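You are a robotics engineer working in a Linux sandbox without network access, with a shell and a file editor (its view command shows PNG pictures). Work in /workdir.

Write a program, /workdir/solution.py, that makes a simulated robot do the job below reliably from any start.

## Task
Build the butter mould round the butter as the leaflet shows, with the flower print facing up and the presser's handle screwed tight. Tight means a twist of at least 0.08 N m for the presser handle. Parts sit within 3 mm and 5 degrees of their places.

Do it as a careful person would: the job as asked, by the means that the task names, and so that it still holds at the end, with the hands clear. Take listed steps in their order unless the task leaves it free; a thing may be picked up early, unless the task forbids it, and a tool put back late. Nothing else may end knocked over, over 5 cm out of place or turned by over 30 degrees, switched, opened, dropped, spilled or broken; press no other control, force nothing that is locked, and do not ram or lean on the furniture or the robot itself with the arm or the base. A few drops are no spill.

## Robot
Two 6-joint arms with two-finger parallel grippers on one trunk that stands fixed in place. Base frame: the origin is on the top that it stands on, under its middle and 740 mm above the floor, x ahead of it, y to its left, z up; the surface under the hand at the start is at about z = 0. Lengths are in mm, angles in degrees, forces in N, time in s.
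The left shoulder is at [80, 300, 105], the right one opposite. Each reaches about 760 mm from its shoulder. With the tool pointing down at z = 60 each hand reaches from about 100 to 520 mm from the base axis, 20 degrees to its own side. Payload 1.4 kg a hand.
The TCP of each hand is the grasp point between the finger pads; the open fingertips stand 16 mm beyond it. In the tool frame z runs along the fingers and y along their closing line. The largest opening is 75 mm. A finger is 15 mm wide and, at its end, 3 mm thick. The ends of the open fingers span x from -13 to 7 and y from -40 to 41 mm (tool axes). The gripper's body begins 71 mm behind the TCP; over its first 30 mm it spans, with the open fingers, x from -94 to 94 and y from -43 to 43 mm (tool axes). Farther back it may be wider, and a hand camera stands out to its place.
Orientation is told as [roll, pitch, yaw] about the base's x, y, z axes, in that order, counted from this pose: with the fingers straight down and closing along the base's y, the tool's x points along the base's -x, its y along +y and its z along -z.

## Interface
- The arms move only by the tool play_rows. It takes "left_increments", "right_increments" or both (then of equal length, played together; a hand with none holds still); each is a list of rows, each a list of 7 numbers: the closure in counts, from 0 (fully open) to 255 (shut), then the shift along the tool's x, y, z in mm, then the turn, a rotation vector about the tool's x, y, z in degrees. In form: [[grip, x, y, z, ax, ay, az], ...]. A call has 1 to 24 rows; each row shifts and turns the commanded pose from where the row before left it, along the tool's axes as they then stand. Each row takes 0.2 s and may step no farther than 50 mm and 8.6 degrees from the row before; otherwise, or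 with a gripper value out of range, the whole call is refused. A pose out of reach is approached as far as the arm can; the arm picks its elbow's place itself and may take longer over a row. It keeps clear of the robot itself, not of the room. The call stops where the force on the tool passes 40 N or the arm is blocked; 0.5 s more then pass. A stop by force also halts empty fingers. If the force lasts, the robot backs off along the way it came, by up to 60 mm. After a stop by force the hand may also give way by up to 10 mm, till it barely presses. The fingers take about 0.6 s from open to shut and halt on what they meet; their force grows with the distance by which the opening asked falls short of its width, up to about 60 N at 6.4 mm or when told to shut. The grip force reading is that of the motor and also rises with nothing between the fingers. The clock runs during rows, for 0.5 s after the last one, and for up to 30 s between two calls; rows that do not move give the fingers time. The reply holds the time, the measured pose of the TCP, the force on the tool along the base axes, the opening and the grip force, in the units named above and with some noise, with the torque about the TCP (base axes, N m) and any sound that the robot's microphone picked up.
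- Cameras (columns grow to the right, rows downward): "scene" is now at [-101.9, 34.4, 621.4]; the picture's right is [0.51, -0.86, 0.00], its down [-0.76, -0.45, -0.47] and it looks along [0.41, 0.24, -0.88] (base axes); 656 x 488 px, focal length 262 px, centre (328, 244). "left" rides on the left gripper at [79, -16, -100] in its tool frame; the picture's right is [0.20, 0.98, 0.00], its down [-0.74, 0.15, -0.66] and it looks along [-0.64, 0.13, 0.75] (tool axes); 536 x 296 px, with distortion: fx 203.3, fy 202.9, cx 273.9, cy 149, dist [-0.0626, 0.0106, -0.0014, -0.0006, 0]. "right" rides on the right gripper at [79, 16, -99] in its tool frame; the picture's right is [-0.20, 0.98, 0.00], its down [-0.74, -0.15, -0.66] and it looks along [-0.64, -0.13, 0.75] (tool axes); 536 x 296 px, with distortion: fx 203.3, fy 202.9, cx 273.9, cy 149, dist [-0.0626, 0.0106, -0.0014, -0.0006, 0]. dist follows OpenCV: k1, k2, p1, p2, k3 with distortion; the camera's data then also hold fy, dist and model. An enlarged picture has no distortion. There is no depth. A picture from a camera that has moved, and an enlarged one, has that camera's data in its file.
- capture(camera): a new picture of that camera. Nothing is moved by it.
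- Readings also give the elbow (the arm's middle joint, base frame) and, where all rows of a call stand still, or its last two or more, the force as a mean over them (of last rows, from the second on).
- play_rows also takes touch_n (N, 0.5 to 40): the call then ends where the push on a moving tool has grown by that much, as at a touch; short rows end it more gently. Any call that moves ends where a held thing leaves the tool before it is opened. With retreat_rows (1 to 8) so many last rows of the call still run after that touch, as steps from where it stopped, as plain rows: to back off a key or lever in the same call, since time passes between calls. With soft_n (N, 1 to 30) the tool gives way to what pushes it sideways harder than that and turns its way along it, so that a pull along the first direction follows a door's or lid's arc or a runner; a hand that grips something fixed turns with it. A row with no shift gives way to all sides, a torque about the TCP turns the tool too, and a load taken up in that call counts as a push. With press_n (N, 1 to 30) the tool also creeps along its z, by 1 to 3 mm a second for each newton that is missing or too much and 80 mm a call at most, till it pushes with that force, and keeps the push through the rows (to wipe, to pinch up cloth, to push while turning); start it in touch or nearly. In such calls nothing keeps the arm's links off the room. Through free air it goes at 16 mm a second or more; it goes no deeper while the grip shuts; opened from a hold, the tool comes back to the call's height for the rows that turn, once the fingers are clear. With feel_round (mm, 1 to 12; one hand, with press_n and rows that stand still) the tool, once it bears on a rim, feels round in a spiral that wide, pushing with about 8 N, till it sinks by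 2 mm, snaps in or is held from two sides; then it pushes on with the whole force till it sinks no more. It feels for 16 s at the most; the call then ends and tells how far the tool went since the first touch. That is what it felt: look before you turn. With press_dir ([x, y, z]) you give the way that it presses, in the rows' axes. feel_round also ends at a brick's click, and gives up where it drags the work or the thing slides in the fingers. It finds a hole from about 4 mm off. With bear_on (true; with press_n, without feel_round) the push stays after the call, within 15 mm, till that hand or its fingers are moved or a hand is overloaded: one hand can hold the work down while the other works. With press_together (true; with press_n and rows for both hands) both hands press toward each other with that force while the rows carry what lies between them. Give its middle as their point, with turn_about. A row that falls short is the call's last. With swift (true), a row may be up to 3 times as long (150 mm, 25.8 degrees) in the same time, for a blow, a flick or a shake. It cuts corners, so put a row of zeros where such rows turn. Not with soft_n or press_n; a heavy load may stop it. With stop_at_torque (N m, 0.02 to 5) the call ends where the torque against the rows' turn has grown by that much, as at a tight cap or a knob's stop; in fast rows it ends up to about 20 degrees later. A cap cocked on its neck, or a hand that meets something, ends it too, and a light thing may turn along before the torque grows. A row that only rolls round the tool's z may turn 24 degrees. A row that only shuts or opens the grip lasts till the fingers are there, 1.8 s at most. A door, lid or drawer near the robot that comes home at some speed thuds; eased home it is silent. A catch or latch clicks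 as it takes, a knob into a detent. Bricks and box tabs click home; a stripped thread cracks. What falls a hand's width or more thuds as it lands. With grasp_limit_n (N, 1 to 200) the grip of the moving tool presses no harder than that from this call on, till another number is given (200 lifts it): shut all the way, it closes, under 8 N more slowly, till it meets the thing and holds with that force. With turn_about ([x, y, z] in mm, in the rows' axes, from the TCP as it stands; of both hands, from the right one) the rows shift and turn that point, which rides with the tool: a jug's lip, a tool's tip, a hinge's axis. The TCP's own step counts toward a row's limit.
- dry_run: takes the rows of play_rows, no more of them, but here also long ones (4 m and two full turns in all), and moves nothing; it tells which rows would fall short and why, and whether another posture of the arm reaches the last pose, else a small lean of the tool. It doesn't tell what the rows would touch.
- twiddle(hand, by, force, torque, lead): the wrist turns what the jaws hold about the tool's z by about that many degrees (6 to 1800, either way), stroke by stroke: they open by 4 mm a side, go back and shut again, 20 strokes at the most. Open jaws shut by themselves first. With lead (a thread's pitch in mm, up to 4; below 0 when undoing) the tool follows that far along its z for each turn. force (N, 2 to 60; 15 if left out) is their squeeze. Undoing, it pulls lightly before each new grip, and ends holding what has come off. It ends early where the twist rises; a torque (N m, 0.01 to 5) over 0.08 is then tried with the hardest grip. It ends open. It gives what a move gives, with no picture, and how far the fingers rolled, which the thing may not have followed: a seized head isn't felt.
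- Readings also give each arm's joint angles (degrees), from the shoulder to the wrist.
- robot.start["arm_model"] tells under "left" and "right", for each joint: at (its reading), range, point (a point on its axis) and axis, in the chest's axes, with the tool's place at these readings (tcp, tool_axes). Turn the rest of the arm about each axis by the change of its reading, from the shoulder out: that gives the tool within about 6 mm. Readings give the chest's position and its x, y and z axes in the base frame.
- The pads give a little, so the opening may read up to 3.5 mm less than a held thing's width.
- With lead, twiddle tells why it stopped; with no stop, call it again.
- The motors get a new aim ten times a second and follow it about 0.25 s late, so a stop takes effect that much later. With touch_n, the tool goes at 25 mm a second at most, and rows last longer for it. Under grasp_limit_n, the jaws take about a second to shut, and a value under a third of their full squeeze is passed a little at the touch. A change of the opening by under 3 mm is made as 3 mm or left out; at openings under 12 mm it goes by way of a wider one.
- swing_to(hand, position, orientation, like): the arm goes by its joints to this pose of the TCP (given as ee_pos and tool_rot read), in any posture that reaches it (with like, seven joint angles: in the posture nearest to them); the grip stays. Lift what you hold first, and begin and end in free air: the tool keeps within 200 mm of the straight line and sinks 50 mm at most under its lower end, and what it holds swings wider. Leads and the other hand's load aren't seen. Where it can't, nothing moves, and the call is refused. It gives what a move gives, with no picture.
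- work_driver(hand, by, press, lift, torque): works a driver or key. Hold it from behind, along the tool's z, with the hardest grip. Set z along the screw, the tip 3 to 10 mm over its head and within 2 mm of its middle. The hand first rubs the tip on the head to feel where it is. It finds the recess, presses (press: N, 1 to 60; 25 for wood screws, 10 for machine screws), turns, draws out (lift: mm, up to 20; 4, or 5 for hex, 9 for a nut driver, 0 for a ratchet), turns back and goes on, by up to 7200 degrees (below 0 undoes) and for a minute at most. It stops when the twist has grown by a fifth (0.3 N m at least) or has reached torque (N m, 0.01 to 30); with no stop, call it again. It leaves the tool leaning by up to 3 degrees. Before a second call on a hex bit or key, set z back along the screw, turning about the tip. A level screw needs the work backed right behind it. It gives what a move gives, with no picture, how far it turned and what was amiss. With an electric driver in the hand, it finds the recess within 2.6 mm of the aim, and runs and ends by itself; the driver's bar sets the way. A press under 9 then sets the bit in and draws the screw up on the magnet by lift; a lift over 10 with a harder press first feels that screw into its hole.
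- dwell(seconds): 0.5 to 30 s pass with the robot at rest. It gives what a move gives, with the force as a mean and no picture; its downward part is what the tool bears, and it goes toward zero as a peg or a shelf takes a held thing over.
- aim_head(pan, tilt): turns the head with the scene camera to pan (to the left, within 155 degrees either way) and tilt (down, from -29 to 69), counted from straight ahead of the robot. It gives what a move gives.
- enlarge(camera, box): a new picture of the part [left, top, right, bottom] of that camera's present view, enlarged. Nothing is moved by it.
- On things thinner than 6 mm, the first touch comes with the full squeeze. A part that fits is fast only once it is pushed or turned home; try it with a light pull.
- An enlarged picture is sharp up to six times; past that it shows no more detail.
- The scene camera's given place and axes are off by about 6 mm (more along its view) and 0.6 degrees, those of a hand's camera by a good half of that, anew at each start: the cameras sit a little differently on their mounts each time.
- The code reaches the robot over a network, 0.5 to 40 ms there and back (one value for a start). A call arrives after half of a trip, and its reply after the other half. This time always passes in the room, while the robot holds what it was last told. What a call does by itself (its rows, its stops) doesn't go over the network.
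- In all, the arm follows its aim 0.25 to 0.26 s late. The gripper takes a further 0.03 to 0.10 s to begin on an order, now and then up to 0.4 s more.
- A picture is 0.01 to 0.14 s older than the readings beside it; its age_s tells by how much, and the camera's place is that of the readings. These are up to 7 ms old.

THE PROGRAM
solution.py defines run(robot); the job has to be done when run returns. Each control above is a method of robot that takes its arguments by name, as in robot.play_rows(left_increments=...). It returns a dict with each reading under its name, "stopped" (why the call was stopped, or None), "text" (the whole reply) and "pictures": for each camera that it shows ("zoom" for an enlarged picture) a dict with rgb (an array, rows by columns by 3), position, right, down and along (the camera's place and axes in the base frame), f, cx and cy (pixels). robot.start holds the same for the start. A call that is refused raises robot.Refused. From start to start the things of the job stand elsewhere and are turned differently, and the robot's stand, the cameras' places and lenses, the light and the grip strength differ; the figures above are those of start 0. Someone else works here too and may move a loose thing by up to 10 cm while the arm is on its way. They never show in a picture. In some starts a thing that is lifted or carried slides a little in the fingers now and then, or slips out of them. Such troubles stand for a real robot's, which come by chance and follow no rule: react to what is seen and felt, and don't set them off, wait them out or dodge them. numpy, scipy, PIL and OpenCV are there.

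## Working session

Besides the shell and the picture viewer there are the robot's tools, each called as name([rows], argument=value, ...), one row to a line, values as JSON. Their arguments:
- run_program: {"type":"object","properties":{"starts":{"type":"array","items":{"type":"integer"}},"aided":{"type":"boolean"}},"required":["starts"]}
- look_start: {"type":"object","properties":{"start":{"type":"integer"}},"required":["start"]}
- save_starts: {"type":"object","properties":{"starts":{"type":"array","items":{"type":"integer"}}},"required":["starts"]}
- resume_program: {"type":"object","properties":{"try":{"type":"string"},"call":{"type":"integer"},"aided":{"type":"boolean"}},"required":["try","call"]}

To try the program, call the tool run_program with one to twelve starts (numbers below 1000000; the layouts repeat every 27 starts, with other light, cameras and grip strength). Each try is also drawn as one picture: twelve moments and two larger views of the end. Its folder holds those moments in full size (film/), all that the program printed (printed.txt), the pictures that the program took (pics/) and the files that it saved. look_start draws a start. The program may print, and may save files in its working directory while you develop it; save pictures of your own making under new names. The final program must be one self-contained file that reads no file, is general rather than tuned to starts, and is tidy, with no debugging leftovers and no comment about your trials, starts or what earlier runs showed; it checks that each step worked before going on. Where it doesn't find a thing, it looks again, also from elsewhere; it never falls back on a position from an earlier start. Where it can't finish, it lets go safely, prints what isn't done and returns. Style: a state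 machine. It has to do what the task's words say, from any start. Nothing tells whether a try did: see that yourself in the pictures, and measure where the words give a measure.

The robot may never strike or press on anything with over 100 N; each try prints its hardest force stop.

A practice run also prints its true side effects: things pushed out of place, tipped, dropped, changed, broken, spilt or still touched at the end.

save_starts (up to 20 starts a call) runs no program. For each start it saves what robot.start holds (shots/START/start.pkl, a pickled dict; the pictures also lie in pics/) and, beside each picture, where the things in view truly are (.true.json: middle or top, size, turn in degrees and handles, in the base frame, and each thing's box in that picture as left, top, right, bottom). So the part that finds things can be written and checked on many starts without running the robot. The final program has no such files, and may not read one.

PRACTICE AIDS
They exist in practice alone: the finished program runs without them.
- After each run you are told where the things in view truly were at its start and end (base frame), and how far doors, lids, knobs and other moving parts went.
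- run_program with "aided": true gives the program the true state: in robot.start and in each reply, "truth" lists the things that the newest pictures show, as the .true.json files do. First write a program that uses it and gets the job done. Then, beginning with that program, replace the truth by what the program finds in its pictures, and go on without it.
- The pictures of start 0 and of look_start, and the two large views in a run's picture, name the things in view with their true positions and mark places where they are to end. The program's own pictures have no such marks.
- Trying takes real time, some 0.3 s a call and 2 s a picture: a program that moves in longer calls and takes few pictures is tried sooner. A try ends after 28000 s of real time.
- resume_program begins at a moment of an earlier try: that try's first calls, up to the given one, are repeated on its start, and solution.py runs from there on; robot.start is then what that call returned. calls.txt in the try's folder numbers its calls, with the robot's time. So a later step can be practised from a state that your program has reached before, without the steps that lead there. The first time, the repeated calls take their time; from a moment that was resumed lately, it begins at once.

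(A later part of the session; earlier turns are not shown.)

```bash
cd /workdir && cat src/find.py src/eyes.py
```

```text
# ---------------------------------------------------------------- spotting things by their colour

def grid(xs, ys, zs):
    return np.stack(np.meshgrid(xs, ys, zs, indexing="ij"), -1).reshape(-1, 3).astype(float)


def colour_maps(view):
    """How much each pixel looks like each material, judged against the colour of the table."""
    logs = np.log(cv2.GaussianBlur(view.rgb.astype(np.float32), (0, 0), 0.7) + 8)
    pixels = view.project(grid(np.arange(50, 560, 10), np.arange(-600, 600, 10), [0]))
    seen = lookup(logs, pixels[view.covers(pixels)][None])[0] if view.covers(pixels).sum() > 50 else logs[::8, ::8].reshape(-1, 3)
    plain = seen.mean(1) + 2 * (seen[:, 0] - seen[:, 2])
    logs -= np.median(seen[plain <= np.percentile(plain, 70)], 0)
    bright, red = logs.mean(2), logs[..., 0] - logs[..., 2]
    green = logs[..., 1] - (logs[..., 0] + logs[..., 2]) / 2

    def over(value, limit, width):
        return np.clip(0.5 + (value - limit) / width, 0, 1)

    warm, light = over(red, 0.25, 0.2), over(bright, 0.5, 0.3)
    yellow = warm * over(green, 0.12, 0.06) * over(bright, 0.3, 0.3)
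    return {"table": (1 - warm) * (1 - light), "wood": warm * (1 - yellow), "yellow": yellow,
            "pale": warm * over(bright, 0.4, 0.3), "dark": warm * (1 - light),
            "white": (1 - warm) * light, "light": over(bright, 0.35, 0.3), "clay": warm * (1 - over(green, 0.0, 0.08))}


Outline = namedtuple("Outline", "colour inside foot top normals yaws step")


def boxy(colour, x, y, z, step, inside=None):
    """Points within a box of these half widths and height, and points just clear of its lower and upper rim."""
    u, v = np.linspace(-0.85, 0.85, 6), np.linspace(-0.7, 0.7, 3)
    normals = np.array([(0, s, 0) for s in (-1, 1) for _ in u] + [(s, 0, 0) for s in (-1, 1) for _ in v], float)
    rim = np.r_[grid(u * x, [-y], [0]), grid(u * x, [y], [0]), grid([-x, x], v * y, [0])] + normals * (4 + step / 2)
    if inside is None:
        inside = grid(u * x, v * y, [0.1 * z, 0.9 * z])
    return Outline(colour, inside, rim, rim + z * UP, normals, np.arange(0, 180, min(np.degrees(step / x), 15)), step)


def potty(colour, foot, top, z):
    ring = np.c_[circle(0, 0, 1), np.zeros(16)]
    inside = np.r_[ring * 0.9 * foot, ring * 0.9 * top + z * UP, ring * 0.45 * (foot + top) + z / 2 * UP]
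    return Outline(colour, inside, ring * (foot + 15), ring * (top + 15) + z * UP, ring, [0], 10)


def sheet():
    face = grid(np.linspace(-195, 195, 9), [0], [8, 20, 120, 240])
    face[:, 1] = 96 - 0.51 * face[:, 2]
    rim = np.r_[grid(np.linspace(-195, 195, 9), [110], [0]), grid([-228, 228], [94, 85], [8])]
    return Outline("white", face, rim, rim, 0 * rim, np.arange(45, 136, 3), 12)


def outline(kind, rest):
    """What to look for where a thing rests this way."""
    if kind in OUTLINES and (rest[2, 2] > 0.9) != (kind == "handle"):
        return OUTLINES[kind]
    x, y, z = np.ptp(apply(rest, corners(kind)), axis=0)
    return boxy("dark" if kind in ("yoke", "handle") else "yellow" if kind == "butter" else "wood", x / 2, y / 2, z, 6)


OUTLINES = {
    "leaflet": sheet(), "crock": potty("clay", 80, 100, 193), "bowl": potty("light", 80, 150, 85),
    "base": boxy("wood", 130, 70, 25, 12), "rack": boxy("wood", 97, 58, 80, 12),
    "butter": boxy("yellow", 52, 23.5, 48, 7), "saucer": boxy("white", 75, 45, 10, 9),
    "plate": boxy("pale", 54, 25, 12, 7), "presser": boxy("pale", 54, 25, 15, 7),
    "yoke": boxy("dark", 51, 7, 42, 5, np.r_[grid(np.linspace(-45, 45, 8), [0], [27, 38]), grid([-45, 45], [0], [6, 16])]),
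    "handle": boxy("dark", 24, 16, 32, 5, grid([-18, -6, 6, 18], [-9, 0, 9], [17])),
}


def spot(kind, o, view, hidden, most, possible):
    """The likeliest places of an outline on the table, with scores; pixels that known things cover count for little."""
    maps = view.maps
    own, free = maps[o.colour] * (1 - hidden), np.maximum(maps["table"], 0.8 * hidden)
    if kind == "crock":
        free = 1 - own
    own = np.maximum(own, 0.35 * hidden)
    places = grid(np.arange(-110, 780, o.step), np.arange(-900, 900, o.step), [0])
    places = places[possible(places)]
    pixels = view.project(places + o.inside[:, 2].mean() * UP)
    places = places[view.covers(pixels) & (cv2.blur(own, (7, 7))[tuple(np.clip(pixels, 0, view.size - 1).astype(int).T[::-1])] > 0.4)]
    if not len(places):
        return []

    def scores(places, yaw):
        R = turn("z", yaw)[:3, :3]
        facing = (view.T[:3, 3] - places) @ (o.normals @ R.T).T > (o.foot * o.normals).sum(1)
        rim = places[:, None] + np.where(facing[..., None], o.foot @ R.T, o.top @ R.T)
        within = lookup(own, view.project(places[:, None] + o.inside @ R.T)).mean(1)
        return within * within * lookup(free, view.project(rim)).mean(1)

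    table = np.array([np.concatenate([scores(part, yaw) for part in np.array_split(places, len(places) // 8000 + 1)])
                      for yaw in o.yaws])
    found = []
    while len(found) < most and table.max() > 0.12:
        k, i = np.unravel_index(table.argmax(), table.shape)
        found.append((float(table[k, i]), flat(*places[i, :2], o.yaws[k])))
        table[:, np.linalg.norm(places - places[i], axis=1) < max(3 * o.step, 25)] = 0
    return found


def table_top(view, hidden):
    """A mask of the table's top with all that stands within its outline."""
    bare = cv2.morphologyEx(np.uint8(view.maps["table"] - hidden > 0.9), cv2.MORPH_OPEN, np.ones((7, 7), np.uint8))
    _, labels, stats, _ = cv2.connectedComponentsWithStats(bare)
    areas = np.r_[0, stats[1:, cv2.CC_STAT_AREA]]
    hull = cv2.convexHull(np.argwhere(areas[labels] >= 0.1 * areas.max())[:, ::-1].astype(np.int32))
    return cv2.fillConvexPoly(np.zeros(bare.shape, np.float32), hull, 1.0)


def cover(view, corners, grow=1):
    """A mask of the pixels within the hulls of these sets of points."""
    mask = np.zeros(view.rgb.shape[:2], np.float32)
    for points in corners:
        if (apply(inv(view.T), points)[:, 2] > 5).all():
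            hull = cv2.convexHull(np.clip(view.project(points), -3000, 3000).round().astype(np.int32))
            cv2.fillConvexPoly(mask, hull, 1.0)
    return cv2.dilate(mask, np.ones((2 * grow + 1,) * 2, np.uint8))


# ---------------------------------------------------------------- looking

LOOSE = ["leaflet", "crock", "bowl", "base", "rack", "butter", "saucer", "plate", "presser", "yoke 1", "yoke 2", "handle"]
SCENERY = {"leaflet": 0.3, "crock": 0.3, "bowl": 0.25, "saucer": 0.6}


def seated(kind):
    """The play that a part has in its place."""
    if kind == "butter":
        return spread([2.5, 1.5, 0.2, 0.2, 0.2, 1.5])
    return spread([0.8, 0.6, 0.2, 1.2 if BULK[kind][1] < 10 else 0.2, 0.2, 0.7])


def askew(kind, T):
    """The guess that a part has not quite found its way into its place."""
    return T, spread([3, 1, 3, 6, 1.5, 0.5] if kind == "side" else [4, 3, 4, 3, 3, 3]), 0.15


def shut_in(world, name):
    """Whether other parts hold this one in its place."""
    kinds = [kind_of(n) for n in world.things() if world.parent[n] in ("base", "presser")]
    later, count = {"plate": ("butter", 1), "butter": ("side", 2), "side": ("yoke", 2), "end": ("side", 2),
                    "yoke": ("presser", 1)}.get(kind_of(name), ("handle", 1))
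    return kinds.count(later) >= count


def flowered(view, T):
    """Whether the top of the print plate, at this pose, shows the dark flower."""
    pixels = view.project(apply(T, grid(range(-30, 31), range(-12, 13), [BULK["plate"][2]])))
    light = lookup(view.colour, pixels[None])[0, view.covers(pixels), 0]
    trace("flower", len(light), len(light) and np.percentile(light, 10) / np.percentile(light, 75))
    return len(light) > 0 and np.percentile(light, 10) < 0.75 * np.percentile(light, 75)


class Eyes:
    """Takes pictures and brings the world up to date with them."""

    def __init__(self, robot, world):
        self.robot, self.world = robot, world
        self.lens = {camera: View(picture) for camera, picture in robot.start["pictures"].items()}
        self.mount = {side: world.value[side + " camera"] for side in world.arms}
        self.table, self.lost, self.fallen = None, {}, set()

    def snap(self, camera, at=None, span=None):
        """A picture; given a place, one enlarged to show about that many mm round it."""
        if at is None:
            reply = self.robot.capture(camera=camera)
        else:
            lens = self.lens[camera]
            lens.T = self.world.pose(camera + " camera")
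            depth = max((at - lens.T[:3, 3]) @ lens.T[:3, 2], 50.0)
            half = lens.size / 2 * np.clip(span * lens.f / depth / lens.size[1], 1 / 6, 0.9)
            middle = np.clip(lens.project(at), half, lens.size - half)
            reply = self.robot.enlarge(camera=camera, box=np.r_[middle - half, middle + half].round().tolist())
        view = View(reply["pictures"][camera if at is None else "zoom"])
        if camera == "scene":
            self.world.value["head"] = view.T
        else:
            self.world.arms[camera].q = inverse(camera, view.T @ inv(self.mount[camera]))
        view.camera = camera + " camera"
        view.T = self.world.pose(view.camera)
        return view

    def middle(self, name):
        return apply(self.world.pose(name), [0, 0, BULK[kind_of(name)][2] / 2])

    def close_up(self, name):
        return self.snap("scene", self.middle(name), 2.2 * BULK[kind_of(name)][0] + 90)

    def note(self, view, name, tries=0, along=(), least=(0.45, 0.3)):
        """Believe a thing's fit if it is about where it was expected and has this much support, in all and in its weakest way."""
        s = self.world.sight(view, name, tries, along)
        credible = s.support > least[0] and s.weakest > least[1] and s.amount > 8 and s.surprise < 30
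        trace(" note", view.camera[0], name, s.support, s.weakest, int(s.amount), s.surprise, s.move, credible)
        if credible:
            self.world.believe(s)
        return credible

    def agreement(self, views, name, tries=0, along=()):
        """How well a thing fits these pictures about where it is thought to be, from 0 to 1."""
        sightings = [self.world.sight(view, name, tries, along) for view in views]
        weights = np.array([min(s.amount, 40) for s in sightings])
        trace("  whole", np.array([(s.support, s.weakest) for s in sightings]).ravel()) if name == "base" else 0
        return (weights @ [(s.support + s.weakest) / 2 for s in sightings] + 0.38 * 10) / (weights.sum() + 10)

    def weigh(self, views, name, tries, along=()):
        """Fit a thing to these pictures in turn, and tell how well the outcome agrees with all of them."""
        for view in views:
            self.note(view, name, tries, along, (0.35, 0))
        return self.agreement(views, name, 0, along)

    def recheck(self, views, name, guesses, tries=0):
        """Fit a part where it is thought to be, unless another guess (pose, covariance, handicap) fits clearly better."""
        world = self.world
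        before = world.saved()
        outcomes = [(self.weigh(views, name, tries), world.saved())]
        for (T, cov, handicap), order in itertools.product(guesses, (views, views[::-1])):
            if max(outcome[0] for outcome in outcomes) + handicap < 0.78:
                world.restore(before)
                world.put(name, T, cov, world.parent[name])
                outcomes.append((self.weigh(order, name, 4) - handicap, world.saved()))
        best = max(outcomes, key=lambda outcome: outcome[0])
        world.restore((best if best[0] > 0.35 else outcomes[0])[1])
        trace(" MISHAP" if np.abs(untwist(inv(before[0][name]) @ world.value[name])).max() > 2.5 else " no mishap", name, np.array([o[0] for o in outcomes]), untwist(inv(before[0][name]) @ world.value[name]))
        return best[0] > 0.35

    def note_held(self, views, name):
        """Fit a part in the fingers, where it may have swung round the pads or slid."""
        world, T = self.world, self.world.value[name]
        world.loosen(name, spread([0.3, 0, 0.3, 0, 0.3, 0], inv(T)))
        swung, slid = spread([0.8, 0.3, 0.8, 0.3, 3, 0.3], inv(T)), spread([3, 0.3, 3, 0.5, 4, 0.5], inv(T))
        return self.recheck(views, name, [(T, swung, 0.03), (T, slid, 0.12)])

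    def regain_mould(self, views, latest):
        """Find the mould anew, with the head first, if it has been pushed or the arm is farther off than usual."""
        world, before = self.world, self.world.saved()
        settled = [name for name in world.children("base") if name != latest]
        usual = self.agreement(views, "base", 1, settled)
        if usual < 0.6:
            world.loosen("base", spread([7, 7, 0, 0, 0, 2]))
            world.loosen(kind_of(views[0].camera), spread(4 * SLACK))
            anew = self.weigh([views[-1], *views[:-1]], "base", 4, settled)
            trace("REGAIN" if anew > usual + 0.08 else " no regain", usual, anew)
            if anew < usual + 0.08:
                world.restore(before)
            if max(usual, anew) < 0.3:
                raise Setback("the base has been moved")

    def note_mould(self, views, latest=None):
        """Fit the base and the parts on it, of which the latest and the side boards may be askew; returns those still there."""
        world = self.world
        world.loosen("base", spread([0.2, 0.2, 0, 0, 0, 0.1]))
        self.regain_mould(views, latest)
        for view in views:
            self.note(view, "base", 1, least=(0.4, 0))
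        seen = set()
        for name in world.children("base"):
            kind, T = kind_of(name), world.value[name]
            guesses = [(nearest_place(kind, T), seated(kind), 0.06)]
            if name == latest or kind == "side" and not shut_in(world, name):
                guesses.append(askew(kind, T))
            elif kind in ("plate", "butter"):
                self.note(views[0], name)
                seen.add(name)
                continue
            world.loosen(name, spread([0.1, 0.1, 0, 0.3, 0, 0]))
            if self.recheck(views, name, guesses):
                seen.add(name)
        return seen

    def views(self, side, name, span=75):
        """Pictures of a part from a hand, as a whole and close up, and from the head."""
        return [self.snap(side), self.snap(side, self.middle(name), span), self.snap("scene", self.middle(name), 210)]

    def landmarks(self):
        """The things on the table whose shapes are known well, the largest first."""
        names = [n for n in self.world.things() if self.world.parent[n] is None and n not in SCENERY]
        return sorted(names, key=lambda n: -sum(BULK[kind_of(n)]))

    def in_view(self, view):
        return [n for n in self.landmarks() if self.faces(view, n)]

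    def true_up(self, view):
        """Learn how far an arm's readings are off from all things in view together, so that no moved one misleads."""
        world, names = self.world, self.in_view(view)
        if names:
            s = world.sight(view, names[0], 4, names[1:] + [child for n in names for child in world.children(n)])
            trace("true_up", names, s.support, int(s.amount), s.surprise, s.move)
            if s.support > 0.3 and s.amount > 40:
                world.believe(s._replace(after=s.after + 0.02 * s.before))
                return sum(self.note(view, n, 1, world.children(n)) for n in names) > 0
        return False

    def anchor(self, view, leaving=None):
        """Learn where a hand's camera is from the known things that it shows."""
        for name in self.in_view(view):
            if name != leaving:
                self.note(view, name, 3, self.world.children(name))
        view.T = self.world.pose(view.camera)
        return view

    def take_in(self, view, wanted):
        """Fit what stands in a view; if the wanted thing is not where it was, doubt the arm first, then look round for it."""
        world, side = self.world, kind_of(view.camera)
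        wanted = world.parent[wanted] or wanted
        self.anchor(view, wanted)
        before, T, load = world.saved(), world.pose(wanted), world.children(wanted)
        if self.note(view, wanted, 3, load) or load and self.note(view, wanted, 3):
            return True
        if side in world.arms:
            world.loosen(side, spread(3 * SLACK))
            if self.note(view, wanted, 4, load, (0.55, 0.4)):
                return True
            world.restore(before)
        if world.parent[wanted] or world.sight(view, wanted, 0).amount < 12:
            return False
        self.stand(wanted, T, (14, 14, 8))
        if self.note(view, wanted, 4, load, (0.55, 0.4)) or self.search(view, wanted, [levelled(kind_of(wanted), T)], T[:3, 3], 150):
            return True
        world.restore(before)
        return False

    def faces(self, view, name):
        offset = apply(inv(view.T), self.middle(name))
        return 50 < offset[2] < 500 and view.covers(view.project(self.middle(name)), 15)

    def bare(self, points):
        """Whether the head saw nothing but table at these points."""
        return lookup(self.table.maps["table"], self.table.project(points)[None]).mean() > 0.93

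    def on_table(self, points):
        columns, rows = np.clip(self.table.project(points * [1, 1, 0]), 0, self.table.size - 1).astype(int).T
        return self.table.maps["top"][rows, columns] > 0.5

    def stand(self, name, T, doubt=(8, 8, 7)):
        """Suppose a thing at rest on the table."""
        kind, (x, y, yaw) = kind_of(name), doubt
        height, lean = {"handle": (0.7, 2.0), "butter": (2.0, 0.3)}.get(kind, (0.2, 0.1))
        middle = apply(T, [0, 0, BULK[kind][2] / 2])
        self.world.put(name, T, spread([x, y, height, lean, lean, yaw], inv(T) @ shift(*middle)))

    def holed(self, view, name):
        """Whether a plate shows the dark pin holes of the print plate."""
        world, eye, ratios = self.world, view.T[:3, 3], [1.0]
        for x in (-42, 42):
            points = apply(world.pose(name), np.c_[np.r_[circle(x, 0, 2, 8), circle(x, 0, 9, 8)], np.full(16, BULK[name][2])])
            if np.median(world.surroundings(view, [name]).cast(eye, points - eye)[0]) > 0.99:
                hole, rim = np.median(lookup(view.colour, view.project(points).reshape(2, 8, 2))[..., 0], 1)
                ratios.append(hole / max(rim, 1))
        return min(ratios) < 0.68

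    def identify(self, view, name, T, rest):
        """Put a thing at a place that its colour suggests, and tell how well its edges bear that out."""
        kind, world = kind_of(name), self.world
        stubby = np.ptp(apply(rest, corners(kind))[:, :2], axis=0).max() < 80
        trials, doubt = [], (5, 5, 15) if stubby else (8, 8, 7)
        for yaw in range(0, 360, 45 if stubby else 180 if kind in ("rack", "side", "yoke") else 360):
            self.stand(name, T @ turn("z", yaw) @ rest, doubt)
            trials.append((world.sight(view, name, 1 if stubby else 3, world.children(name)), yaw))
        s, yaw = max(trials, key=lambda trial: trial[0].support * np.sqrt(trial[0].amount))
        self.stand(name, T @ turn("z", yaw) @ rest, 5 * np.array(doubt))
        size = np.sum(BULK[kind]) * view.f / np.linalg.norm(self.middle(name) - view.T[:3, 3])
        world.believe(s._replace(before=s.H @ world.cov @ s.H.T + UNSHARP))
        view.T = world.pose(view.camera)
        good = s.amount > 0.15 * size and s.surprise < 40
        if kind in ("plate", "presser"):
            good &= self.holed(view, name) == (kind == "plate")
        trace("identify", name, T[:2, 3], s.support, s.weakest, s.amount / size, s.surprise, good)
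        return s.support * good

    def search(self, view, name, rests, around=np.zeros(3), reach=np.inf):
        """Find a thing that rests on the table in one of these ways, in this view and within reach of a place."""
        kind, world = kind_of(name), self.world
        leaving = [name, *world.children(name)]
        hidden = cover(view, [apply(world.pose(n), corners(kind_of(n))) for n in world.things()
                              if n not in leaving and (kind_of(n), kind) != ("saucer", "butter")] + world.limb_corners())

        def possible(places):
            return (np.linalg.norm((places - around)[:, :2], axis=1) < reach) & (self.on_table(places) | (kind in SCENERY))

        if not hasattr(view, "maps"):
            view.maps = colour_maps(view)
        spots = [(*found, rest) for rest in rests for found in spot(kind, outline(kind, rest), view, hidden, 6, possible)]
        before = world.saved()
        outcomes = [(0.45, before)]
        for score, T, rest in sorted(spots, key=lambda found: -found[0]):
            if score < SCENERY.get(kind, 0.25) or outcomes[-1][0] > 0.7:
                break
            if kind in SCENERY:
                self.stand(name, T)
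                return True
            world.restore(before)
            close = self.snap("scene", T[:3, 3] + 20 * UP, 2.2 * BULK[kind][0] + 90) if view.camera == "scene camera" else view
            outcomes.append((self.identify(close, name, T, rest), world.saved()))
        best = max(outcomes, key=lambda outcome: outcome[0])
        world.restore(best[1])
        return best is not outcomes[0]

    def lose(self, name, fallen=True):
        """Forget a thing's pose; a part is then looked for round where it was, lying any way if it may have fallen."""
        if kind_of(name) in GATES:
            self.lost[name] = self.middle(name) * [1, 1, 0] + 20 * UP, 150
            (self.fallen.add if fallen else self.fallen.discard)(name)
        self.world.forget(name)

    def missing(self):
        return [name for name in self.lost if name not in self.world.value]

    def widen(self, name):
        """Look farther afield next time, and in the end all over the table."""
        place, reach = self.lost.pop(name)
        if reach < 400:
            self.lost[name] = place, 2 * reach
        else:
            self.fallen.discard(name)

    def refit(self, view, name):
        """Whether a thing is still where it was; a board may have been jolted, so that it leans."""
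        world, kind, T = self.world, kind_of(name), self.world.value[name]
        guesses = [(T, spread([3, 0.7, 0.3, 6, 0.3, 0.5]), 0.04)] if kind in ("side", "end") else []
        if world.parent[name] is None:
            world.loosen(name, spread([1, 1, 0, 0, 0, 0], inv(T)))
        elif world.parent[name] == "base":
            guesses.append(askew(kind, T))
            if kind == "butter":
                world.put(name, nearest_place(kind, T), seated(kind), "base")
        return self.recheck([view], name, guesses, 2)

    def unfastened(self):
        """The things that may have moved, each before those that it holds."""
        world = self.world
        for name in sorted(world.things(), key=lambda n: (world.parent[n] is not None, kind_of(n) != "side")):
            if name not in SCENERY and not (world.parent[name] in ("base", "presser") and shut_in(world, name)):
                yield name

    def review(self, wide):
        """Lose what the head no longer sees where it was; base and rack are looked for with all that they hold."""
        world = self.world
        for name in self.unfastened():
            if self.refit(self.close_up(name), name):
                continue
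            trace("review: gone", name)
            if world.children(name):
                self.search(wide, name, [USUAL_REST.get(name, np.eye(4))])
            else:
                self.lose(name, world.parent[name] is not None)

    def clues(self, view, name):
        """What a view tells of a lost part, once the boards that it may have jolted are fitted anew."""
        self.anchor(view)
        for other in self.unfastened():
            if kind_of(other) in ("side", "end") and view.covers(view.project(self.middle(other))):
                self.refit(view, other)
        return Clues(self.world, view, kind_of(name))

    def lay(self, name, T):
        """Suppose a part at this pose; it belongs to the mould if it is in, or on the way into, one of its places there."""
        world, kind = self.world, kind_of(name)
        parent = "presser" if kind == "handle" else "base"
        if parent in world.value:
            own = inv(world.pose("base")) @ T
            x, y, z, *turns = untwist(inv(nearest_place(kind, own)) @ own)
            if np.hypot(x, y) < 8 and -5 < z < max(GATES[kind][0], 5) and np.linalg.norm(turns) < 20:
                return world.put(name, inv(world.pose(parent)) @ T, spread([2] * 6, centre(kind)), parent)
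        world.put(name, T, spread([2.5] * 6, centre(kind)))

    def adopt(self, views, name, poses):
        """Believe the one of these poses, either way round, that close views bear out best; tells whether it is good enough."""
        world, outcomes, tried = self.world, [], []
        before, middle = world.saved(), centre(kind_of(name))
        for T in poses:
            if len(tried) > 2 or any(np.linalg.norm((T @ middle - U @ middle)[:3, 3]) < 4 for U in tried):
                continue
            tried.append(T)
            for flipped in T @ middle @ FLIPS @ inv(middle):
                world.restore(before)
                self.lay(name, flipped)
                agreement = self.weigh(views, name, 1)
                sightings = [world.sight(view, name, 0) for view in views]
                outcomes.append((sum((s.support - 0.4) * s.amount for s in sightings), agreement, world.saved()))
        _, agreement, best = max(outcomes, key=lambda outcome: outcome[0])
        world.restore(best if agreement > 0.42 else before)
        trace("adopt", name, agreement, np.array([o[0] for o in outcomes]).round())
        if agreement > 0.42:
            self.lay(name, self.right_way_up(views[-1], name))
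            self.weigh(views, name, 0)
        return agreement > 0.42

    def right_way_up(self, view, name):
        """Among the poses in which a part has the same outline, the most upright; the print plate's flower tells its top."""
        kind, middle = kind_of(name), centre(kind_of(name))
        alike = turn("x", np.arange(0, 360, 90)) if kind == "butter" else FLIPS[:2 if kind in ("end", "plate") else 1]
        T = max(self.world.pose(name) @ middle @ alike @ inv(middle), key=lambda U: U[2, 2])
        if kind == "plate":
            facing = T if apply(inv(T), view.T[:3, 3])[2] > 6 else T @ middle @ FLIPS[1] @ inv(middle)
            return facing if flowered(view, facing) else facing @ middle @ FLIPS[1] @ inv(middle)
        return T

    def discover(self, view, any_way=False):
        """Search a view for all that is not known yet."""
        world = self.world
        for name in LOOSE + list(IN_RACK) * any_way:
            kind = kind_of(name)
            if name in world.value or name in self.fallen or kind in SCENERY and view is not self.table:
                continue
            if name == "rack":
                for board in sorted(IN_RACK.keys() - world.value.keys()):
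                    world.put(board, IN_RACK[board], spread([2, 0.6, 0.2, 1, 0.1, 0.3]), "rack")
            if not self.search(view, name, [USUAL_REST.get(kind, np.eye(4))] + (toppled(kind) if any_way and kind in GATES else [])):
                world.forget(name)

    def survey(self):
        """Look over the table with the head: is all still where it was, and where is what is not known yet?"""
        view = self.snap("scene")
        view.maps = colour_maps(view)
        if self.table is None:
            view.maps["top"] = table_top(view, cover(view, self.world.limb_corners()))
            self.table = view
        self.review(view)
        self.discover(view)
```

```bash
cd /workdir && cat src/job.py
```

```text
# ---------------------------------------------------------------- the job

PARK = {"left": np.array([135.0, 55, 35, 28, 0, 0]), "right": np.array([-135.0, 55, 35, 28, 0, 0])}
OVERLOOK = [-15, 105, 80, 0]
OTHER = {"left": "right", "right": "left"}
HANDLE_SQUEEZE = 18.0
TIGHT = 0.11
PATIENCE = 12


class Job:
    """The state machine: each state is a method that returns the next state, or raises a Setback."""

    def __init__(self, robot):
        self.robot = robot
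        self.arms = {side: Arm(robot, side) for side in MOUNT}
        self.world = World(self.arms, robot.start)
        self.eyes = Eyes(robot, self.world)
        self.filled, self.trued, self.failed, self.twists = {}, set(), [], []
        self.leg = self.source = self.intent = self.trouble = self.gates = None
        self.setbacks = self.moves = self.progress = self.nudges = 0

    def run(self, state):
        while state:
            mark(self, state)
            try:
                state = state()
            except (Setback, self.robot.Refused) as trouble:
                trace("SETBACK", trouble)
                self.setbacks, self.trouble = self.setbacks + 1, trouble
                state = self.recover if self.setbacks < PATIENCE else self.give_up

    # ---- helpers

    @property
    def arm(self):
        return self.arms[self.leg.side]

    @property
    def kind(self):
        return kind_of(self.leg.name)

    def carrying(self):
        return self.leg is not None and self.leg.name in self.world.children(self.leg.side)

    def gripping(self):
        narrowest, width = 0.7 * self.leg.grip.width, self.leg.grip.width
        return narrowest < self.arm.reading("opening") < width + 2.5 and self.arm.reading("finger_force") > 1

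    def balls(self, side):
        held = [np.c_[apply(self.world.value[n], skin(kind_of(n))[:, :3]), skin(kind_of(n))[:, 3]]
                for n in self.world.children(side) if kind_of(n) in BULK]
        return np.concatenate([hand_balls(side, self.arms[side].reading("opening")), *held])

    def travel(self, side, q, speed=1.0):
        arm = self.arms[side]
        path = find_path(self.world, side, arm.q, q, self.balls(side))
        trace("travel", side, q, "none" if path is None else len(path))
        if path is None:
            raise Setback(f"the {side} arm has no clear way")
        arm.swing(path, speed)

    def rise(self, height):
        """Lift the hand, a little aside where the robot's body is in the way."""
        world, side = self.world, self.leg.side
        paths = [np.array([above(world, side, shift(*h * aside) @ world.pose(side), h) for h in np.linspace(3, height, 5)])
                 for aside in np.r_[[[0, 0]], circle(0, 0, 0.25, 8), circle(0, 0, 0.5, 8)]]
        self.arm.follow(max(paths, key=lambda qs: min(own_gap(side, qs[1:], self.balls(side)).min(), 8)), 0.3)

    def hover(self, tool, height, speed):
        """Go over a pose of the tool; a hand whose camera leans under it is drawn back, as far as there is room, to see below."""
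        world, side = self.world, self.leg.side
        back = -tool[:2, 2] * (tool[2, 0] < -0.45)
        qs = np.array([above(world, side, shift(*distance * back) @ tool, height) for distance in (80, 55, 30, 0)])
        room = np.minimum(Room(world).clearance(side, qs, self.balls(side)).min(1), 15)
        self.travel(side, qs[np.argmax(room + 10 * np.minimum(np.r_[leeway(qs[:-1]), 2], 2))], speed)

    def parked(self, side):
        return np.abs(self.arms[side].q - PARK[side]).max() < 5

    def park(self, side):
        if not self.parked(side):
            self.travel(side, PARK[side])

    def gauge(self, side):
        """Before an arm's first work, look over the table with its camera to learn how far its readings are off."""
        eyes = self.eyes
        offsets = [eyes.middle(name) - MOUNT[side] for name in eyes.landmarks() if side not in self.trued]
        for x, y, _ in sorted(offsets, key=lambda offset: not 240 < np.linalg.norm(offset) < 555)[:4]:
            self.travel(side, np.r_[np.clip(np.degrees(np.arctan2(y, x)), -60, 60), OVERLOOK, 0])
            if eyes.true_up(eyes.snap(side)):
                break
        self.trued.add(side)

    def seat(self, goal):
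        """A part's place, going by how the mould really stands."""
        world, T = self.world, PLACES[goal]
        if kind_of(goal) in ("end", "yoke", "presser"):
            a, b = (apply(world.value[self.filled[side]] @ inv(PLACES[side]), [T[0, 3], PLACES[side][1, 3], 93])
                    for side in ("side A", "side B"))
            skew = np.degrees((b[0] - a[0]) / 64) if goal != "presser" else 0
            T = flat(*((a + b) / 2)[:2], skew) @ shift(-T[0, 3]) @ T
        if goal == "handle":
            return world.pose("presser") @ shift(z=BULK["presser"][2])
        return world.pose("base") @ T

    def target(self):
        return self.seat(self.leg.goal) @ self.leg.place if self.leg.goal else self.leg.place

    def misplacement(self):
        """Shift and turn of the part from its target, in the target's axes."""
        return untwist(inv(self.target()) @ self.world.pose(self.leg.name))

    def pick_posture(self, height):
        """The posture that is this far back from the grip, along the fingers' way in."""
        leg, part = self.leg, self.source @ self.leg.spin
        way, skew = way_in(self.kind, part, leg.grip.T)[0], SKEW_OUT.get(self.kind) if np.isfinite(leg.grip.drop) else None
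        return entering(self.world, leg.side, skew, shift(*height * (way - UP)) @ part, leg.grip.T, height)[0]

    def place_posture(self, height, offset=np.eye(4)):
        leg, skew = self.leg, SKEW_IN.get(self.kind) if self.leg.goal else None
        return entering(self.world, leg.side, skew, self.target() @ offset, inv(self.world.value[leg.name]), height)[0]

    def descend(self, height, speed):
        """Go to this height over the next gate, a side board at a slant that keeps it off the butter; tells how far off it ends."""
        gate, aside = self.gates[0], (height - 3) * (self.kind == "side")
        self.arm.follow([self.place_posture(gate + height, shift(y=aside))], speed, free=gate == GATES[self.kind][0])
        trace("  fk ", self.misplacement(), self.arm.aim - self.arm.q)
        return np.linalg.norm((self.misplacement()[:3] - [0, aside, gate + height]) * [1, 1, 0.3])

    def floor(self):
        """The height over its place at which a part is let go, so that the fingers touch nothing below."""
        leg = self.leg
        tips = apply(inv(self.world.value[leg.name]), hand_balls(leg.side, leg.grip.width)[:TIPS, :3])
        deeper = BULK[self.kind][2] - leg.grip.depth - tips[:, 2].min()
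        return np.clip(leg.grip.drop + deeper * (leg.grip.drop > 1), 0, max(GATES[self.kind][-1] - 3, 0))

    def watch(self):
        """Look at the carried part and the mould together, as a whole and close up."""
        leg, eyes = self.leg, self.eyes
        if not self.gripping():
            raise Setback(f"the {leg.name} has left the fingers")
        views = eyes.views(leg.side, leg.name)
        if leg.goal:
            eyes.note_mould(views)
        eyes.note_held(views, leg.name)
        show(self, views, "watch")
        trace("watch", self.misplacement(), "in hand", untwist(self.world.value[leg.name] @ leg.spin @ leg.grip.T))

    def see_flower(self, views):
        """A print plate that is taken to lie the right way up has to show its flower."""
        T = self.world.pose(self.leg.name)
        if self.kind == "plate" and T[2, 2] > 0.9 and not any(flowered(view, T) for view in views):
            self.eyes.lose(self.leg.name)
            raise Setback("the plate lies flower down")

    def close(self):
        """Grip firmly; the butter is held by an opening just under its width, which squeezes it with a few newtons."""
        arm, width = self.arm, self.leg.grip.width
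        if self.kind != "butter":
            return arm.shut(HANDLE_SQUEEZE if self.kind == "handle" else 200)
        for opening in width - np.array([1.9, 2.5, 3.1]):
            arm.open(width + 3)
            arm.open(opening, 4)
            trace("butter", opening, arm.reading("opening"), arm.reading("finger_force"))
            if arm.reading("finger_force") > 2:
                break

    def astray(self, goal, name):
        """How far a part is from a place, as a share of what the job allows; a side board has to be upright for the yokes."""
        kind, middle = kind_of(name), shift(z=BULK[kind_of(name)][2] / 2)
        T = inv(PLACES[goal] @ middle) @ self.world.value[name] @ middle
        off = min((untwist(T @ turn("z", spin)) for spin in SPINS.get(kind, [0, 180])), key=np.linalg.norm)
        trace("  off", name, off) if np.linalg.norm(off) < 20 else 0
        return max(np.linalg.norm(off[:3]) / 3, np.linalg.norm(off[3:]) / (3 if kind == "side" else 5))

    def take_stock(self):
        """Which places are filled, going by where the parts were last seen; what is shut in by later parts has to stay."""
        world = self.world
        filled = {goal: name for goal, name in self.filled.items() if name in world.value and shut_in(world, name)}
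        for goal in PLACES:
            allowed = (0.5 if goal == "butter" and "side" not in map(kind_of, world.children("base")) else 1) * (1 + self.setbacks / 10)
            for name in world.children("base"):
                if kind_of(name) == kind_of(goal) and self.astray(goal, name) < allowed:
                    filled[goal] = name
        self.filled = filled

    # ---- states: getting ready

    def wake(self):
        """Raise each hand, find its camera's true place by its fingers, and swing the arm out of the head's view."""
        for side, arm in self.arms.items():
            raised = np.array([-np.sign(MOUNT[side][1]) * 10, -5, 85, 20, 0, 0])
            arm.swing([arm.q - [0, 35, 0, 0, 0, 0], raised])
            for opening in (75, 25):
                arm.open(opening)
                self.eyes.note(self.eyes.snap(side), side, tries=2, least=(0.3, 0))
            trace("lens", side, untwist(inv(self.eyes.mount[side]) @ self.world.value[side + " camera"]))
            arm.swing([np.r_[PARK[side][0], raised[1:]], PARK[side]])
        return self.survey

    def survey(self):
        for side in MOUNT:
            self.park(side)
        self.eyes.survey()
        self.take_stock()
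        return self.choose

    def choose(self):
        """Plan the next move for the first step of the leaflet that is not done."""
        world = self.world
        wanting = [goal for goal in PLACES if goal not in self.filled]
        if not wanting:
            return self.finish
        kind = kind_of(wanting[0])
        names = [n for n in world.things() if kind_of(n) == kind and n not in self.filled.values()]
        names, held = [n for n in names if world.parent[n] == "base"] or names, None
        if self.carrying():
            names, held = [self.leg.name], self.leg.grip._replace(T=inv(world.value[self.leg.name]))
        elif self.eyes.missing():
            return self.rummage
        if not names or "base" not in world.value:
            return self.scout
        goals = {goal: self.seat(goal) for goal in wanting if kind_of(goal) == kind}
        leg = choose_leg(world, names, goals, self.leg and self.leg.side, self.eyes.bare, self.failed, held)
        self.moves += 1
        if leg is None or self.moves > 3 * PATIENCE:
            raise Setback(f"the hands cannot bring the {kind} to its place")
        self.leg = leg._replace(place=inv(goals[leg.goal]) @ leg.place) if leg.goal else leg
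        trace("LEG", leg.name, leg.side, leg.goal, "lean", np.degrees(np.arctan2(-leg.grip.T[2, 0], -leg.grip.T[2, 2])), leg.grip.T[:3, 3], leg.cost, leg.place[:3, 3], leg.grip.width)
        if held:
            return self.carry
        if not self.parked(OTHER[leg.side]):
            self.park(OTHER[leg.side])
        return self.approach if leg.side in self.trued else self.true_up

    def true_up(self):
        self.gauge(self.leg.side)
        return self.choose

    # ---- states: moving a part

    def approach(self):
        """Bring the hand over the part and find it with the hand's camera."""
        leg, world = self.leg, self.world
        self.source = world.pose(leg.name)
        self.intent = self.pick_posture(0)
        way, sunk = way_in(self.kind, self.source @ leg.spin, leg.grip.T)
        self.arm.open(leg.grip.width + leg.grip.slack)
        self.hover(shift(*sunk * way) @ self.source @ leg.spin @ leg.grip.T, 70, 1.0)
        view = self.eyes.snap(leg.side)
        found = self.eyes.take_in(view, leg.name) or self.eyes.take_in(self.eyes.close_up(leg.name), leg.name)
        show(self, view, "approach")
        if not found:
            self.eyes.lose(leg.name, self.setbacks > 0)
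            raise Setback(f"the {leg.name} is gone")
        moved = untwist(inv(self.source) @ world.pose(leg.name))
        if np.abs(moved).max() > 15:
            raise Setback(f"the {leg.name} has been moved")
        return self.grasp

    def grasp(self):
        """Look again from close by, come down round the part, grip it and lift it clear."""
        leg, world, arm, kind = self.leg, self.world, self.arm, self.kind
        self.source = world.pose(leg.name)
        sunk = way_in(kind, self.source @ leg.spin, leg.grip.T)[1]
        self.travel(leg.side, self.pick_posture(sunk + 12), 0.7)
        views = [self.eyes.snap(leg.side), self.eyes.snap(leg.side, apply(self.source @ leg.spin, leg.grip.T[:3, 3]), 80)]
        seen = self.eyes.recheck(views, leg.name, [(world.value[leg.name], spread([4, 3, 2.5, 1, 1, 2]), 0.1)], 1)
        show(self, views, "grasp")
        if not seen:
            raise Setback(f"the {leg.name} is not under the hand")
        if leg.goal and kind == "side" and np.abs(self.misplacement()[:3]).max() < 3:
            return self.straighten
        self.source = world.pose(leg.name)
        self.see_flower(views)
        arm.settle(self.pick_posture(sunk + 8), 3)
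        arm.follow([self.pick_posture(h) for h in np.linspace(sunk + 3, 3, 4)], 0.3)
        arm.settle(self.pick_posture(0.7), 2)
        off = untwist(inv(world.pose(leg.side)) @ self.source @ leg.spin @ leg.grip.T)
        self.close()
        trace("grasp", off, arm.reading("opening"), arm.reading("finger_force"))
        if not self.gripping():
            arm.open(leg.grip.width + leg.grip.slack)
            raise Setback(f"the fingers missed the {leg.name}")
        lift, on_stud = max(entry_of(world, leg.name) + CLEAR, 20), world.parent[leg.name] == "presser"
        nominal = inv(leg.spin @ leg.grip.T)
        doubt = [1.5, 0.5, 1.5, 4, 4, 4] if kind == "handle" else [1.2, 0.3, 1.2, 0.6, 1.5, 0.6]
        world.put(leg.name, twist(off * [1, 0, 1, 0, 1, 0]) @ nominal, spread(doubt, inv(nominal)), leg.side)
        if on_stud:
            return self.screw
        arm.follow([self.pick_posture(h) for h in np.linspace(2, lift, 4)], 0.25)
        return self.carry

    def straighten(self):
        """A side board that leans in its slot is drawn upright by closing the fingers lightly round where it belongs."""
        leg, world, arm = self.leg, self.world, self.arm
        self.source = self.target()
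        arm.open(50)
        arm.follow([self.pick_posture(h) for h in np.linspace(leg.grip.depth + 10, 4, 5)], 0.2)
        arm.open(0, 12, 4)
        world.put(leg.name, inv(world.pose(leg.side)) @ self.source, seated("side"), leg.side)
        return self.release

    def carry(self):
        leg, world, kind = self.leg, self.world, self.kind
        self.gates = list(GATES[kind]) if leg.goal else [0]
        self.intent = self.place_posture(leg.grip.drop if leg.goal else 0)
        aside = shift(y=20) if leg.goal and kind == "side" else np.eye(4)
        self.hover(self.target() @ aside @ inv(world.value[leg.name]), self.gates[0] + 35, 0.7)
        if not self.gripping():
            raise Setback(f"the {leg.name} has left the fingers")
        view, expected = self.eyes.snap(leg.side), self.target()
        if leg.goal and not (self.eyes.take_in(view, "base") or self.eyes.take_in(self.eyes.close_up("base"), "base")):
            raise Setback("the base is not under the hand")
        show(self, view, "carry")
        if np.abs(untwist(inv(expected) @ self.target())).max() > 15:
            raise Setback("the base has been moved")
        if not leg.goal:
            return self.set_down
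        self.descend(14, 0.4)
        return self.line_up

    def set_down(self):
        arm = self.arm
        arm.follow([self.place_posture(12)], 0.4)
        self.watch()
        arm.follow([self.place_posture(h) for h in (6, 2)], 0.15)
        arm.follow([self.place_posture(-2)], 0.08, free=False)
        trace("down", self.misplacement())
        return self.release

    def line_up(self):
        """Come down to just over the next gate, by sight."""
        self.watch()
        for height in (7, 3, 3, 3, 3):
            for _ in range(3):
                if self.descend(height, 0.1) < 0.2 * height:
                    break
            self.watch()
            if height == 3 and np.hypot(*self.misplacement()[:2]) < 0.9:
                break
        return self.release if self.kind == "butter" else self.push

    def push(self):
        """Press the part lightly through the gate, feeling round if it bears on the rim."""
        leg, arm, gate = self.leg, self.arm, self.gates[0]
        depth, through = max(gate - 7, self.floor() - 2), max(gate - 2.5, self.floor() + 1.5)
        bias = np.zeros(2)
        for size in (0, 1.0, 2.0, 3.0):
            if size:
                phases = np.arange(21) * np.pi / 3
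                heights = gate + np.interp(phases, [2, 10], [2.5, -3.5])
                arm.play(arm.leading([self.place_posture(h, shift(*bias + size * np.sin([a / 3, a]))) for h, a in zip(heights, phases)]))
            arm.follow([self.place_posture(h, shift(*bias)) for h in np.linspace(gate + (-3.5 if size else 1), depth, 3)], 0.06, free=False)
            trace("pushed", size, self.misplacement(), arm.reading("force"))
            if self.misplacement()[2] > through:
                bias = np.clip(bias - 0.7 * self.misplacement()[:2], -2, 2)
                self.watch()
            if self.misplacement()[2] <= through:
                break
        else:
            raise Setback(f"the {leg.name} does not go in")
        self.gates.pop(0)
        if self.kind == "handle":
            self.twists = []
            return self.screw
        floor = self.gates[0] + 10 if self.gates else self.floor()
        if depth > floor:
            arm.follow([self.place_posture(h) for h in np.linspace(depth, floor, 6)], 0.2, free=False)
        if self.gates:
            return self.line_up
        self.watch()
        return self.release

    def release(self):
        leg, world, arm, kind = self.leg, self.world, self.arm, self.kind
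        hold, T = inv(world.value[leg.name]), world.pose(leg.name)
        x, y, _, _, _, yaw = self.misplacement() * (kind == "butter")
        if kind != "butter":
            arm.relax()
            trace("  relaxed", untwist(inv(T) @ world.pose(leg.name))[:3])
            arm.shut(8)
        arm.open(leg.grip.width + 3.5, force=8)
        trace("  opened", untwist(inv(T) @ world.pose(leg.name))[:3], arm.reading("opening"))
        arm.open(leg.grip.width + (7 if leg.grip.width < 20 and leg.goal else min(leg.grip.slack, 14)))
        if leg.goal:
            world.put(leg.name, inv(world.pose("base")) @ self.target() @ flat(x, y, yaw), seated(kind), "base")
        else:
            self.eyes.stand(leg.name, shift(*(T - leg.place)[:2, 3]) @ leg.place, (3, 3, 3))
        skew, (way, sunk) = SKEW_IN.get(kind) if leg.goal else None, way_in(kind, T, hold)
        arm.follow([entering(world, leg.side, skew, shift(*h * (way - UP) * (not leg.goal)) @ T, hold, h)[0]
                    for h in np.linspace(2, sunk + 10, 4)], 0.25)
        return self.check

    def check(self):
        """See from two heights that the part sits where it belongs, and that those before it still do."""
        leg, world, eyes, seen = self.leg, self.world, self.eyes, set()
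        for height in (0, 55):
            if height:
                self.rise(height)
            views = eyes.views(leg.side, leg.name, 90 + height)
            if leg.goal:
                seen |= eyes.note_mould(views, leg.name)
            elif eyes.weigh(views, leg.name, 1) > 0.4:
                seen.add(leg.name)
            show(self, views, "check")
        if leg.goal == "butter":
            self.park(leg.side)
            eyes.refit(eyes.close_up("butter"), "butter")
        trace("CHECK", leg.name, leg.name in seen, self.misplacement())
        gone = [name for name in (world.children("base") if leg.goal else [leg.name]) if name not in seen]
        for name in gone:
            eyes.lose(name)
        if gone:
            raise Setback(f"the {gone[0]} is not where it was put")
        self.see_flower(views[:2])
        self.take_stock()
        if leg.goal and leg.goal not in self.filled:
            raise Setback(f"the {leg.name} does not sit right")
        if len(self.filled) > self.progress:
            self.progress, self.setbacks, self.moves, self.failed = len(self.filled), 0, 0, []
        return self.choose

    # ---- states: the handle

    def tight(self):
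        """Whether the last two steps of turning met clearly more twist than those before."""
        return len(self.twists) > 1 and min(self.twists[-2:]) > min(np.median(self.twists), 0.09) + TIGHT

    def screw(self):
        """Turn the handle clockwise round the mould's middle, step by step, as far as the wrist goes or till it is tight."""
        world, arm, side = self.world, self.arm, self.leg.side
        height, axis = self.misplacement()[2], apply(world.pose("base"), PLACES["handle"][:3, 3])
        tool = pose(self.target()[:3, :3], axis + (height + (-2.5 if height > 8 else 0.5)) * UP) @ inv(world.value["handle"])
        for _ in range(2):
            arm.follow([world.joints_for(side, tool)], 0.1, free=False)
        for angle in range(10, screw_sweep(world, side, about(axis, -10) @ tool, axis, 1.5) + 11, 10):
            arm.play(arm.leading(world.joints_for(side, about(axis, [5 - angle, -angle]) @ tool)), slipping=True)
            self.twists.append(arm.reading("torque")[2])
            if self.tight():
                break
        trace("stroke", height, len(self.twists), np.int_(100 * np.array(self.twists[-8:])), arm.reading("force"), arm.reading("finger_force"), (world.pose("handle")[:3, 3] - axis))
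        arm.relax()
        arm.open(72)
        world.put("handle", shift(z=BULK["presser"][2] + height), spread([0.3, 0.3, 1.5, 1, 1, 0]), "presser")
        world.put("presser", PLACES["presser"], spread([1.5, 1.2, 0.2, 0.3, 0.3, 1.5]), "base")
        return self.regrip

    def regrip(self):
        """Swing the open fingers back round the handle, see how it sits, and grip it anew unless it is tight and central."""
        world, eyes, arm, side = self.world, self.eyes, self.arm, self.leg.side
        spins, grips = turn("z", np.arange(0, 360, 10.0)), [grip for grip in GRIPS["handle"] if grip.T[2, 2] < -0.7]
        stud, axis = self.seat("handle"), self.seat("handle")[:3, 3]
        tools = stud @ shift(z=self.misplacement()[2]) @ spins[:, None] @ np.array([grip.T for grip in grips])
        k, g = np.unravel_index((screw_sweep(world, side, tools, axis) - 250 * tools[..., 2, 2]).argmax(), tools.shape[:2])
        now = world.pose(side)
        back = wrap(yaw_of(tools[k, g]) - yaw_of(now) - 90) + 90
        path = [about(axis, back * t) @ blend(now, about(axis, -back) @ tools[k, g], t) for t in np.linspace(0.1, 1, 10)]
        arm.follow(world.joints_for(side, np.array(path)), 0.8)
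        views = eyes.views(side, "handle", 90)
        eyes.note_mould(views, "presser")
        seen = eyes.weigh(views, "handle", 1) > 0.35
        show(self, views, "regrip")
        if not seen:
            eyes.lose("handle")
            raise Setback("the handle has come off the stud")
        self.leg = self.leg._replace(grip=grips[g], spin=np.eye(4), place=spins[k])
        height, aside = self.misplacement()[2], np.hypot(*world.value["presser"][:2, 3])
        trace("regrip", height, "lean", np.degrees(np.arccos(-grips[g].T[2, 2])), back, self.tight(), untwist(world.value["presser"]))
        if self.tight() and height < 2.5:
            self.nudges += 1
            if aside < 1.6 + 0.3 * self.nudges:
                self.filled["handle"] = "handle"
                self.rise(45)
                return self.choose
        elif self.tight() or len(self.twists) > 250:
            self.twists = []
            raise Setback("the handle does not screw down")
        arm.settle(world.joints_for(side, self.target() @ shift(z=height) @ grips[g].T), 1.5)
        off = untwist(inv(world.pose(side)) @ self.target() @ shift(z=height) @ grips[g].T)
        self.close()
        world.put("handle", twist(off * [1, 0, 1, 0, 1, 0]) @ inv(grips[g].T), spread([0.5] * 6), side)
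        return self.screw

    # ---- states: after a setback, and the end

    def recover(self):
        """Get the hand clear, take stock of what it holds, and doubt what has been seen."""
        leg, world = self.leg, self.world
        if leg is None:
            return self.survey
        if self.intent is not None:
            self.failed.append((leg.side, self.intent))
            self.intent = None
        if self.carrying() and not self.gripping():
            self.eyes.lose(leg.name)
        if not self.carrying() and self.arm.reading("opening") > 4 and self.arm.reading("finger_force") > 1:
            self.arm.open(self.arm.reading("opening") + 8, 3, 8)
        world.loosen(leg.side, spread(2 * SLACK))
        self.arm.unlearn()
        if self.setbacks % 4 == 3 and not self.carrying():
            world.unsettle(leg.side)
            self.trued.discard(leg.side)
        if world.pose(leg.side)[2, 3] < 230 and not self.parked(leg.side):
            self.rise(50)
        return self.choose if self.carrying() else self.survey

    def rummage(self):
        """Find a part that has fallen, however it lies: with the head and, from two sides, with a hand."""
        world, eyes, name = self.world, self.eyes, self.eyes.missing()[0]
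        (place, reach), span = eyes.lost[name], 2 * BULK[kind_of(name)][0]
        eyes.widen(name)
        for side in MOUNT:
            self.park(side)
        clues, hunch = [eyes.clues(eyes.snap("scene", place, 2 * reach + span), name)], place
        seats = [world.pose("base") @ T for goal, T in PLACES.items() if kind_of(goal) == kind_of(name) and "base" in world.value]
        for look in range(3):
            poses = Rummage(world, kind_of(name), clues, hunch, 90 if look else reach).poses(seats)
            hunch, before = (poses[0] @ centre(kind_of(name)))[:3, 3], hunch
            trace("RUMMAGE", name, look, hunch)
            if look and np.linalg.norm(hunch - before) < 60 * look:
                break
            side, clues = lookout(world, MOUNT, hunch, 0)[0], clues[:1]
            self.park(OTHER[side])
            self.gauge(side)
            self.arms[side].open(75)
            for aside in (-70, 70):
                self.travel(*lookout(world, [side], hunch, aside))
                clues.append(eyes.clues(eyes.snap(side), name))
        views = [eyes.snap(side), eyes.snap(side, hunch, span + 70)]
        found = eyes.adopt(views, name, poses)
        show(self, views[1], "rummage")
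        if not found:
            raise Setback(f"the {name} is not to be found")
        self.take_stock()
        return self.choose

    def scout(self):
        """Look for what is missing from elsewhere: with each hand, and with the head as the arms move out of its way."""
        world, eyes = self.world, self.eyes
        known = len(world.value)
        for side in MOUNT:
            self.park(OTHER[side])
            self.gauge(side)
            for heading in np.sign(MOUNT[side][1]) * np.array([110, 60, 10, -40]):
                self.travel(side, np.r_[heading, OVERLOOK, (75, 0, -75)[self.setbacks % 3]])
                for view in (eyes.snap("scene"), eyes.anchor(eyes.snap(side))):
                    eyes.discover(view, self.setbacks > 0)
                if len(world.value) > known:
                    return self.survey
        raise Setback("a part is nowhere in sight")

    def finish(self):
        for side in MOUNT:
            self.park(side)
        print("The mould is built and its handle is tight.")

    def give_up(self):
        """Put back what is held, take the hands away and tell what is not done."""
        print(f"Not done: {', '.join(goal for goal in PLACES if goal not in self.filled) or 'parking'} ({self.trouble}).")
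        steps = []
        if self.carrying() and self.gripping():
            if np.abs(self.misplacement()[:3]).max() > 15:
                self.leg = self.leg._replace(goal=None, place=self.source)
                steps += [self.carry, self.set_down]
            steps += [self.arm.touch_down, self.release]
        for step in steps + [partial(self.park, side) for side in MOUNT]:
            with suppress(Setback, self.robot.Refused):
                step()


def run(robot):
    job = Job(robot)
    job.run(job.wake)
```

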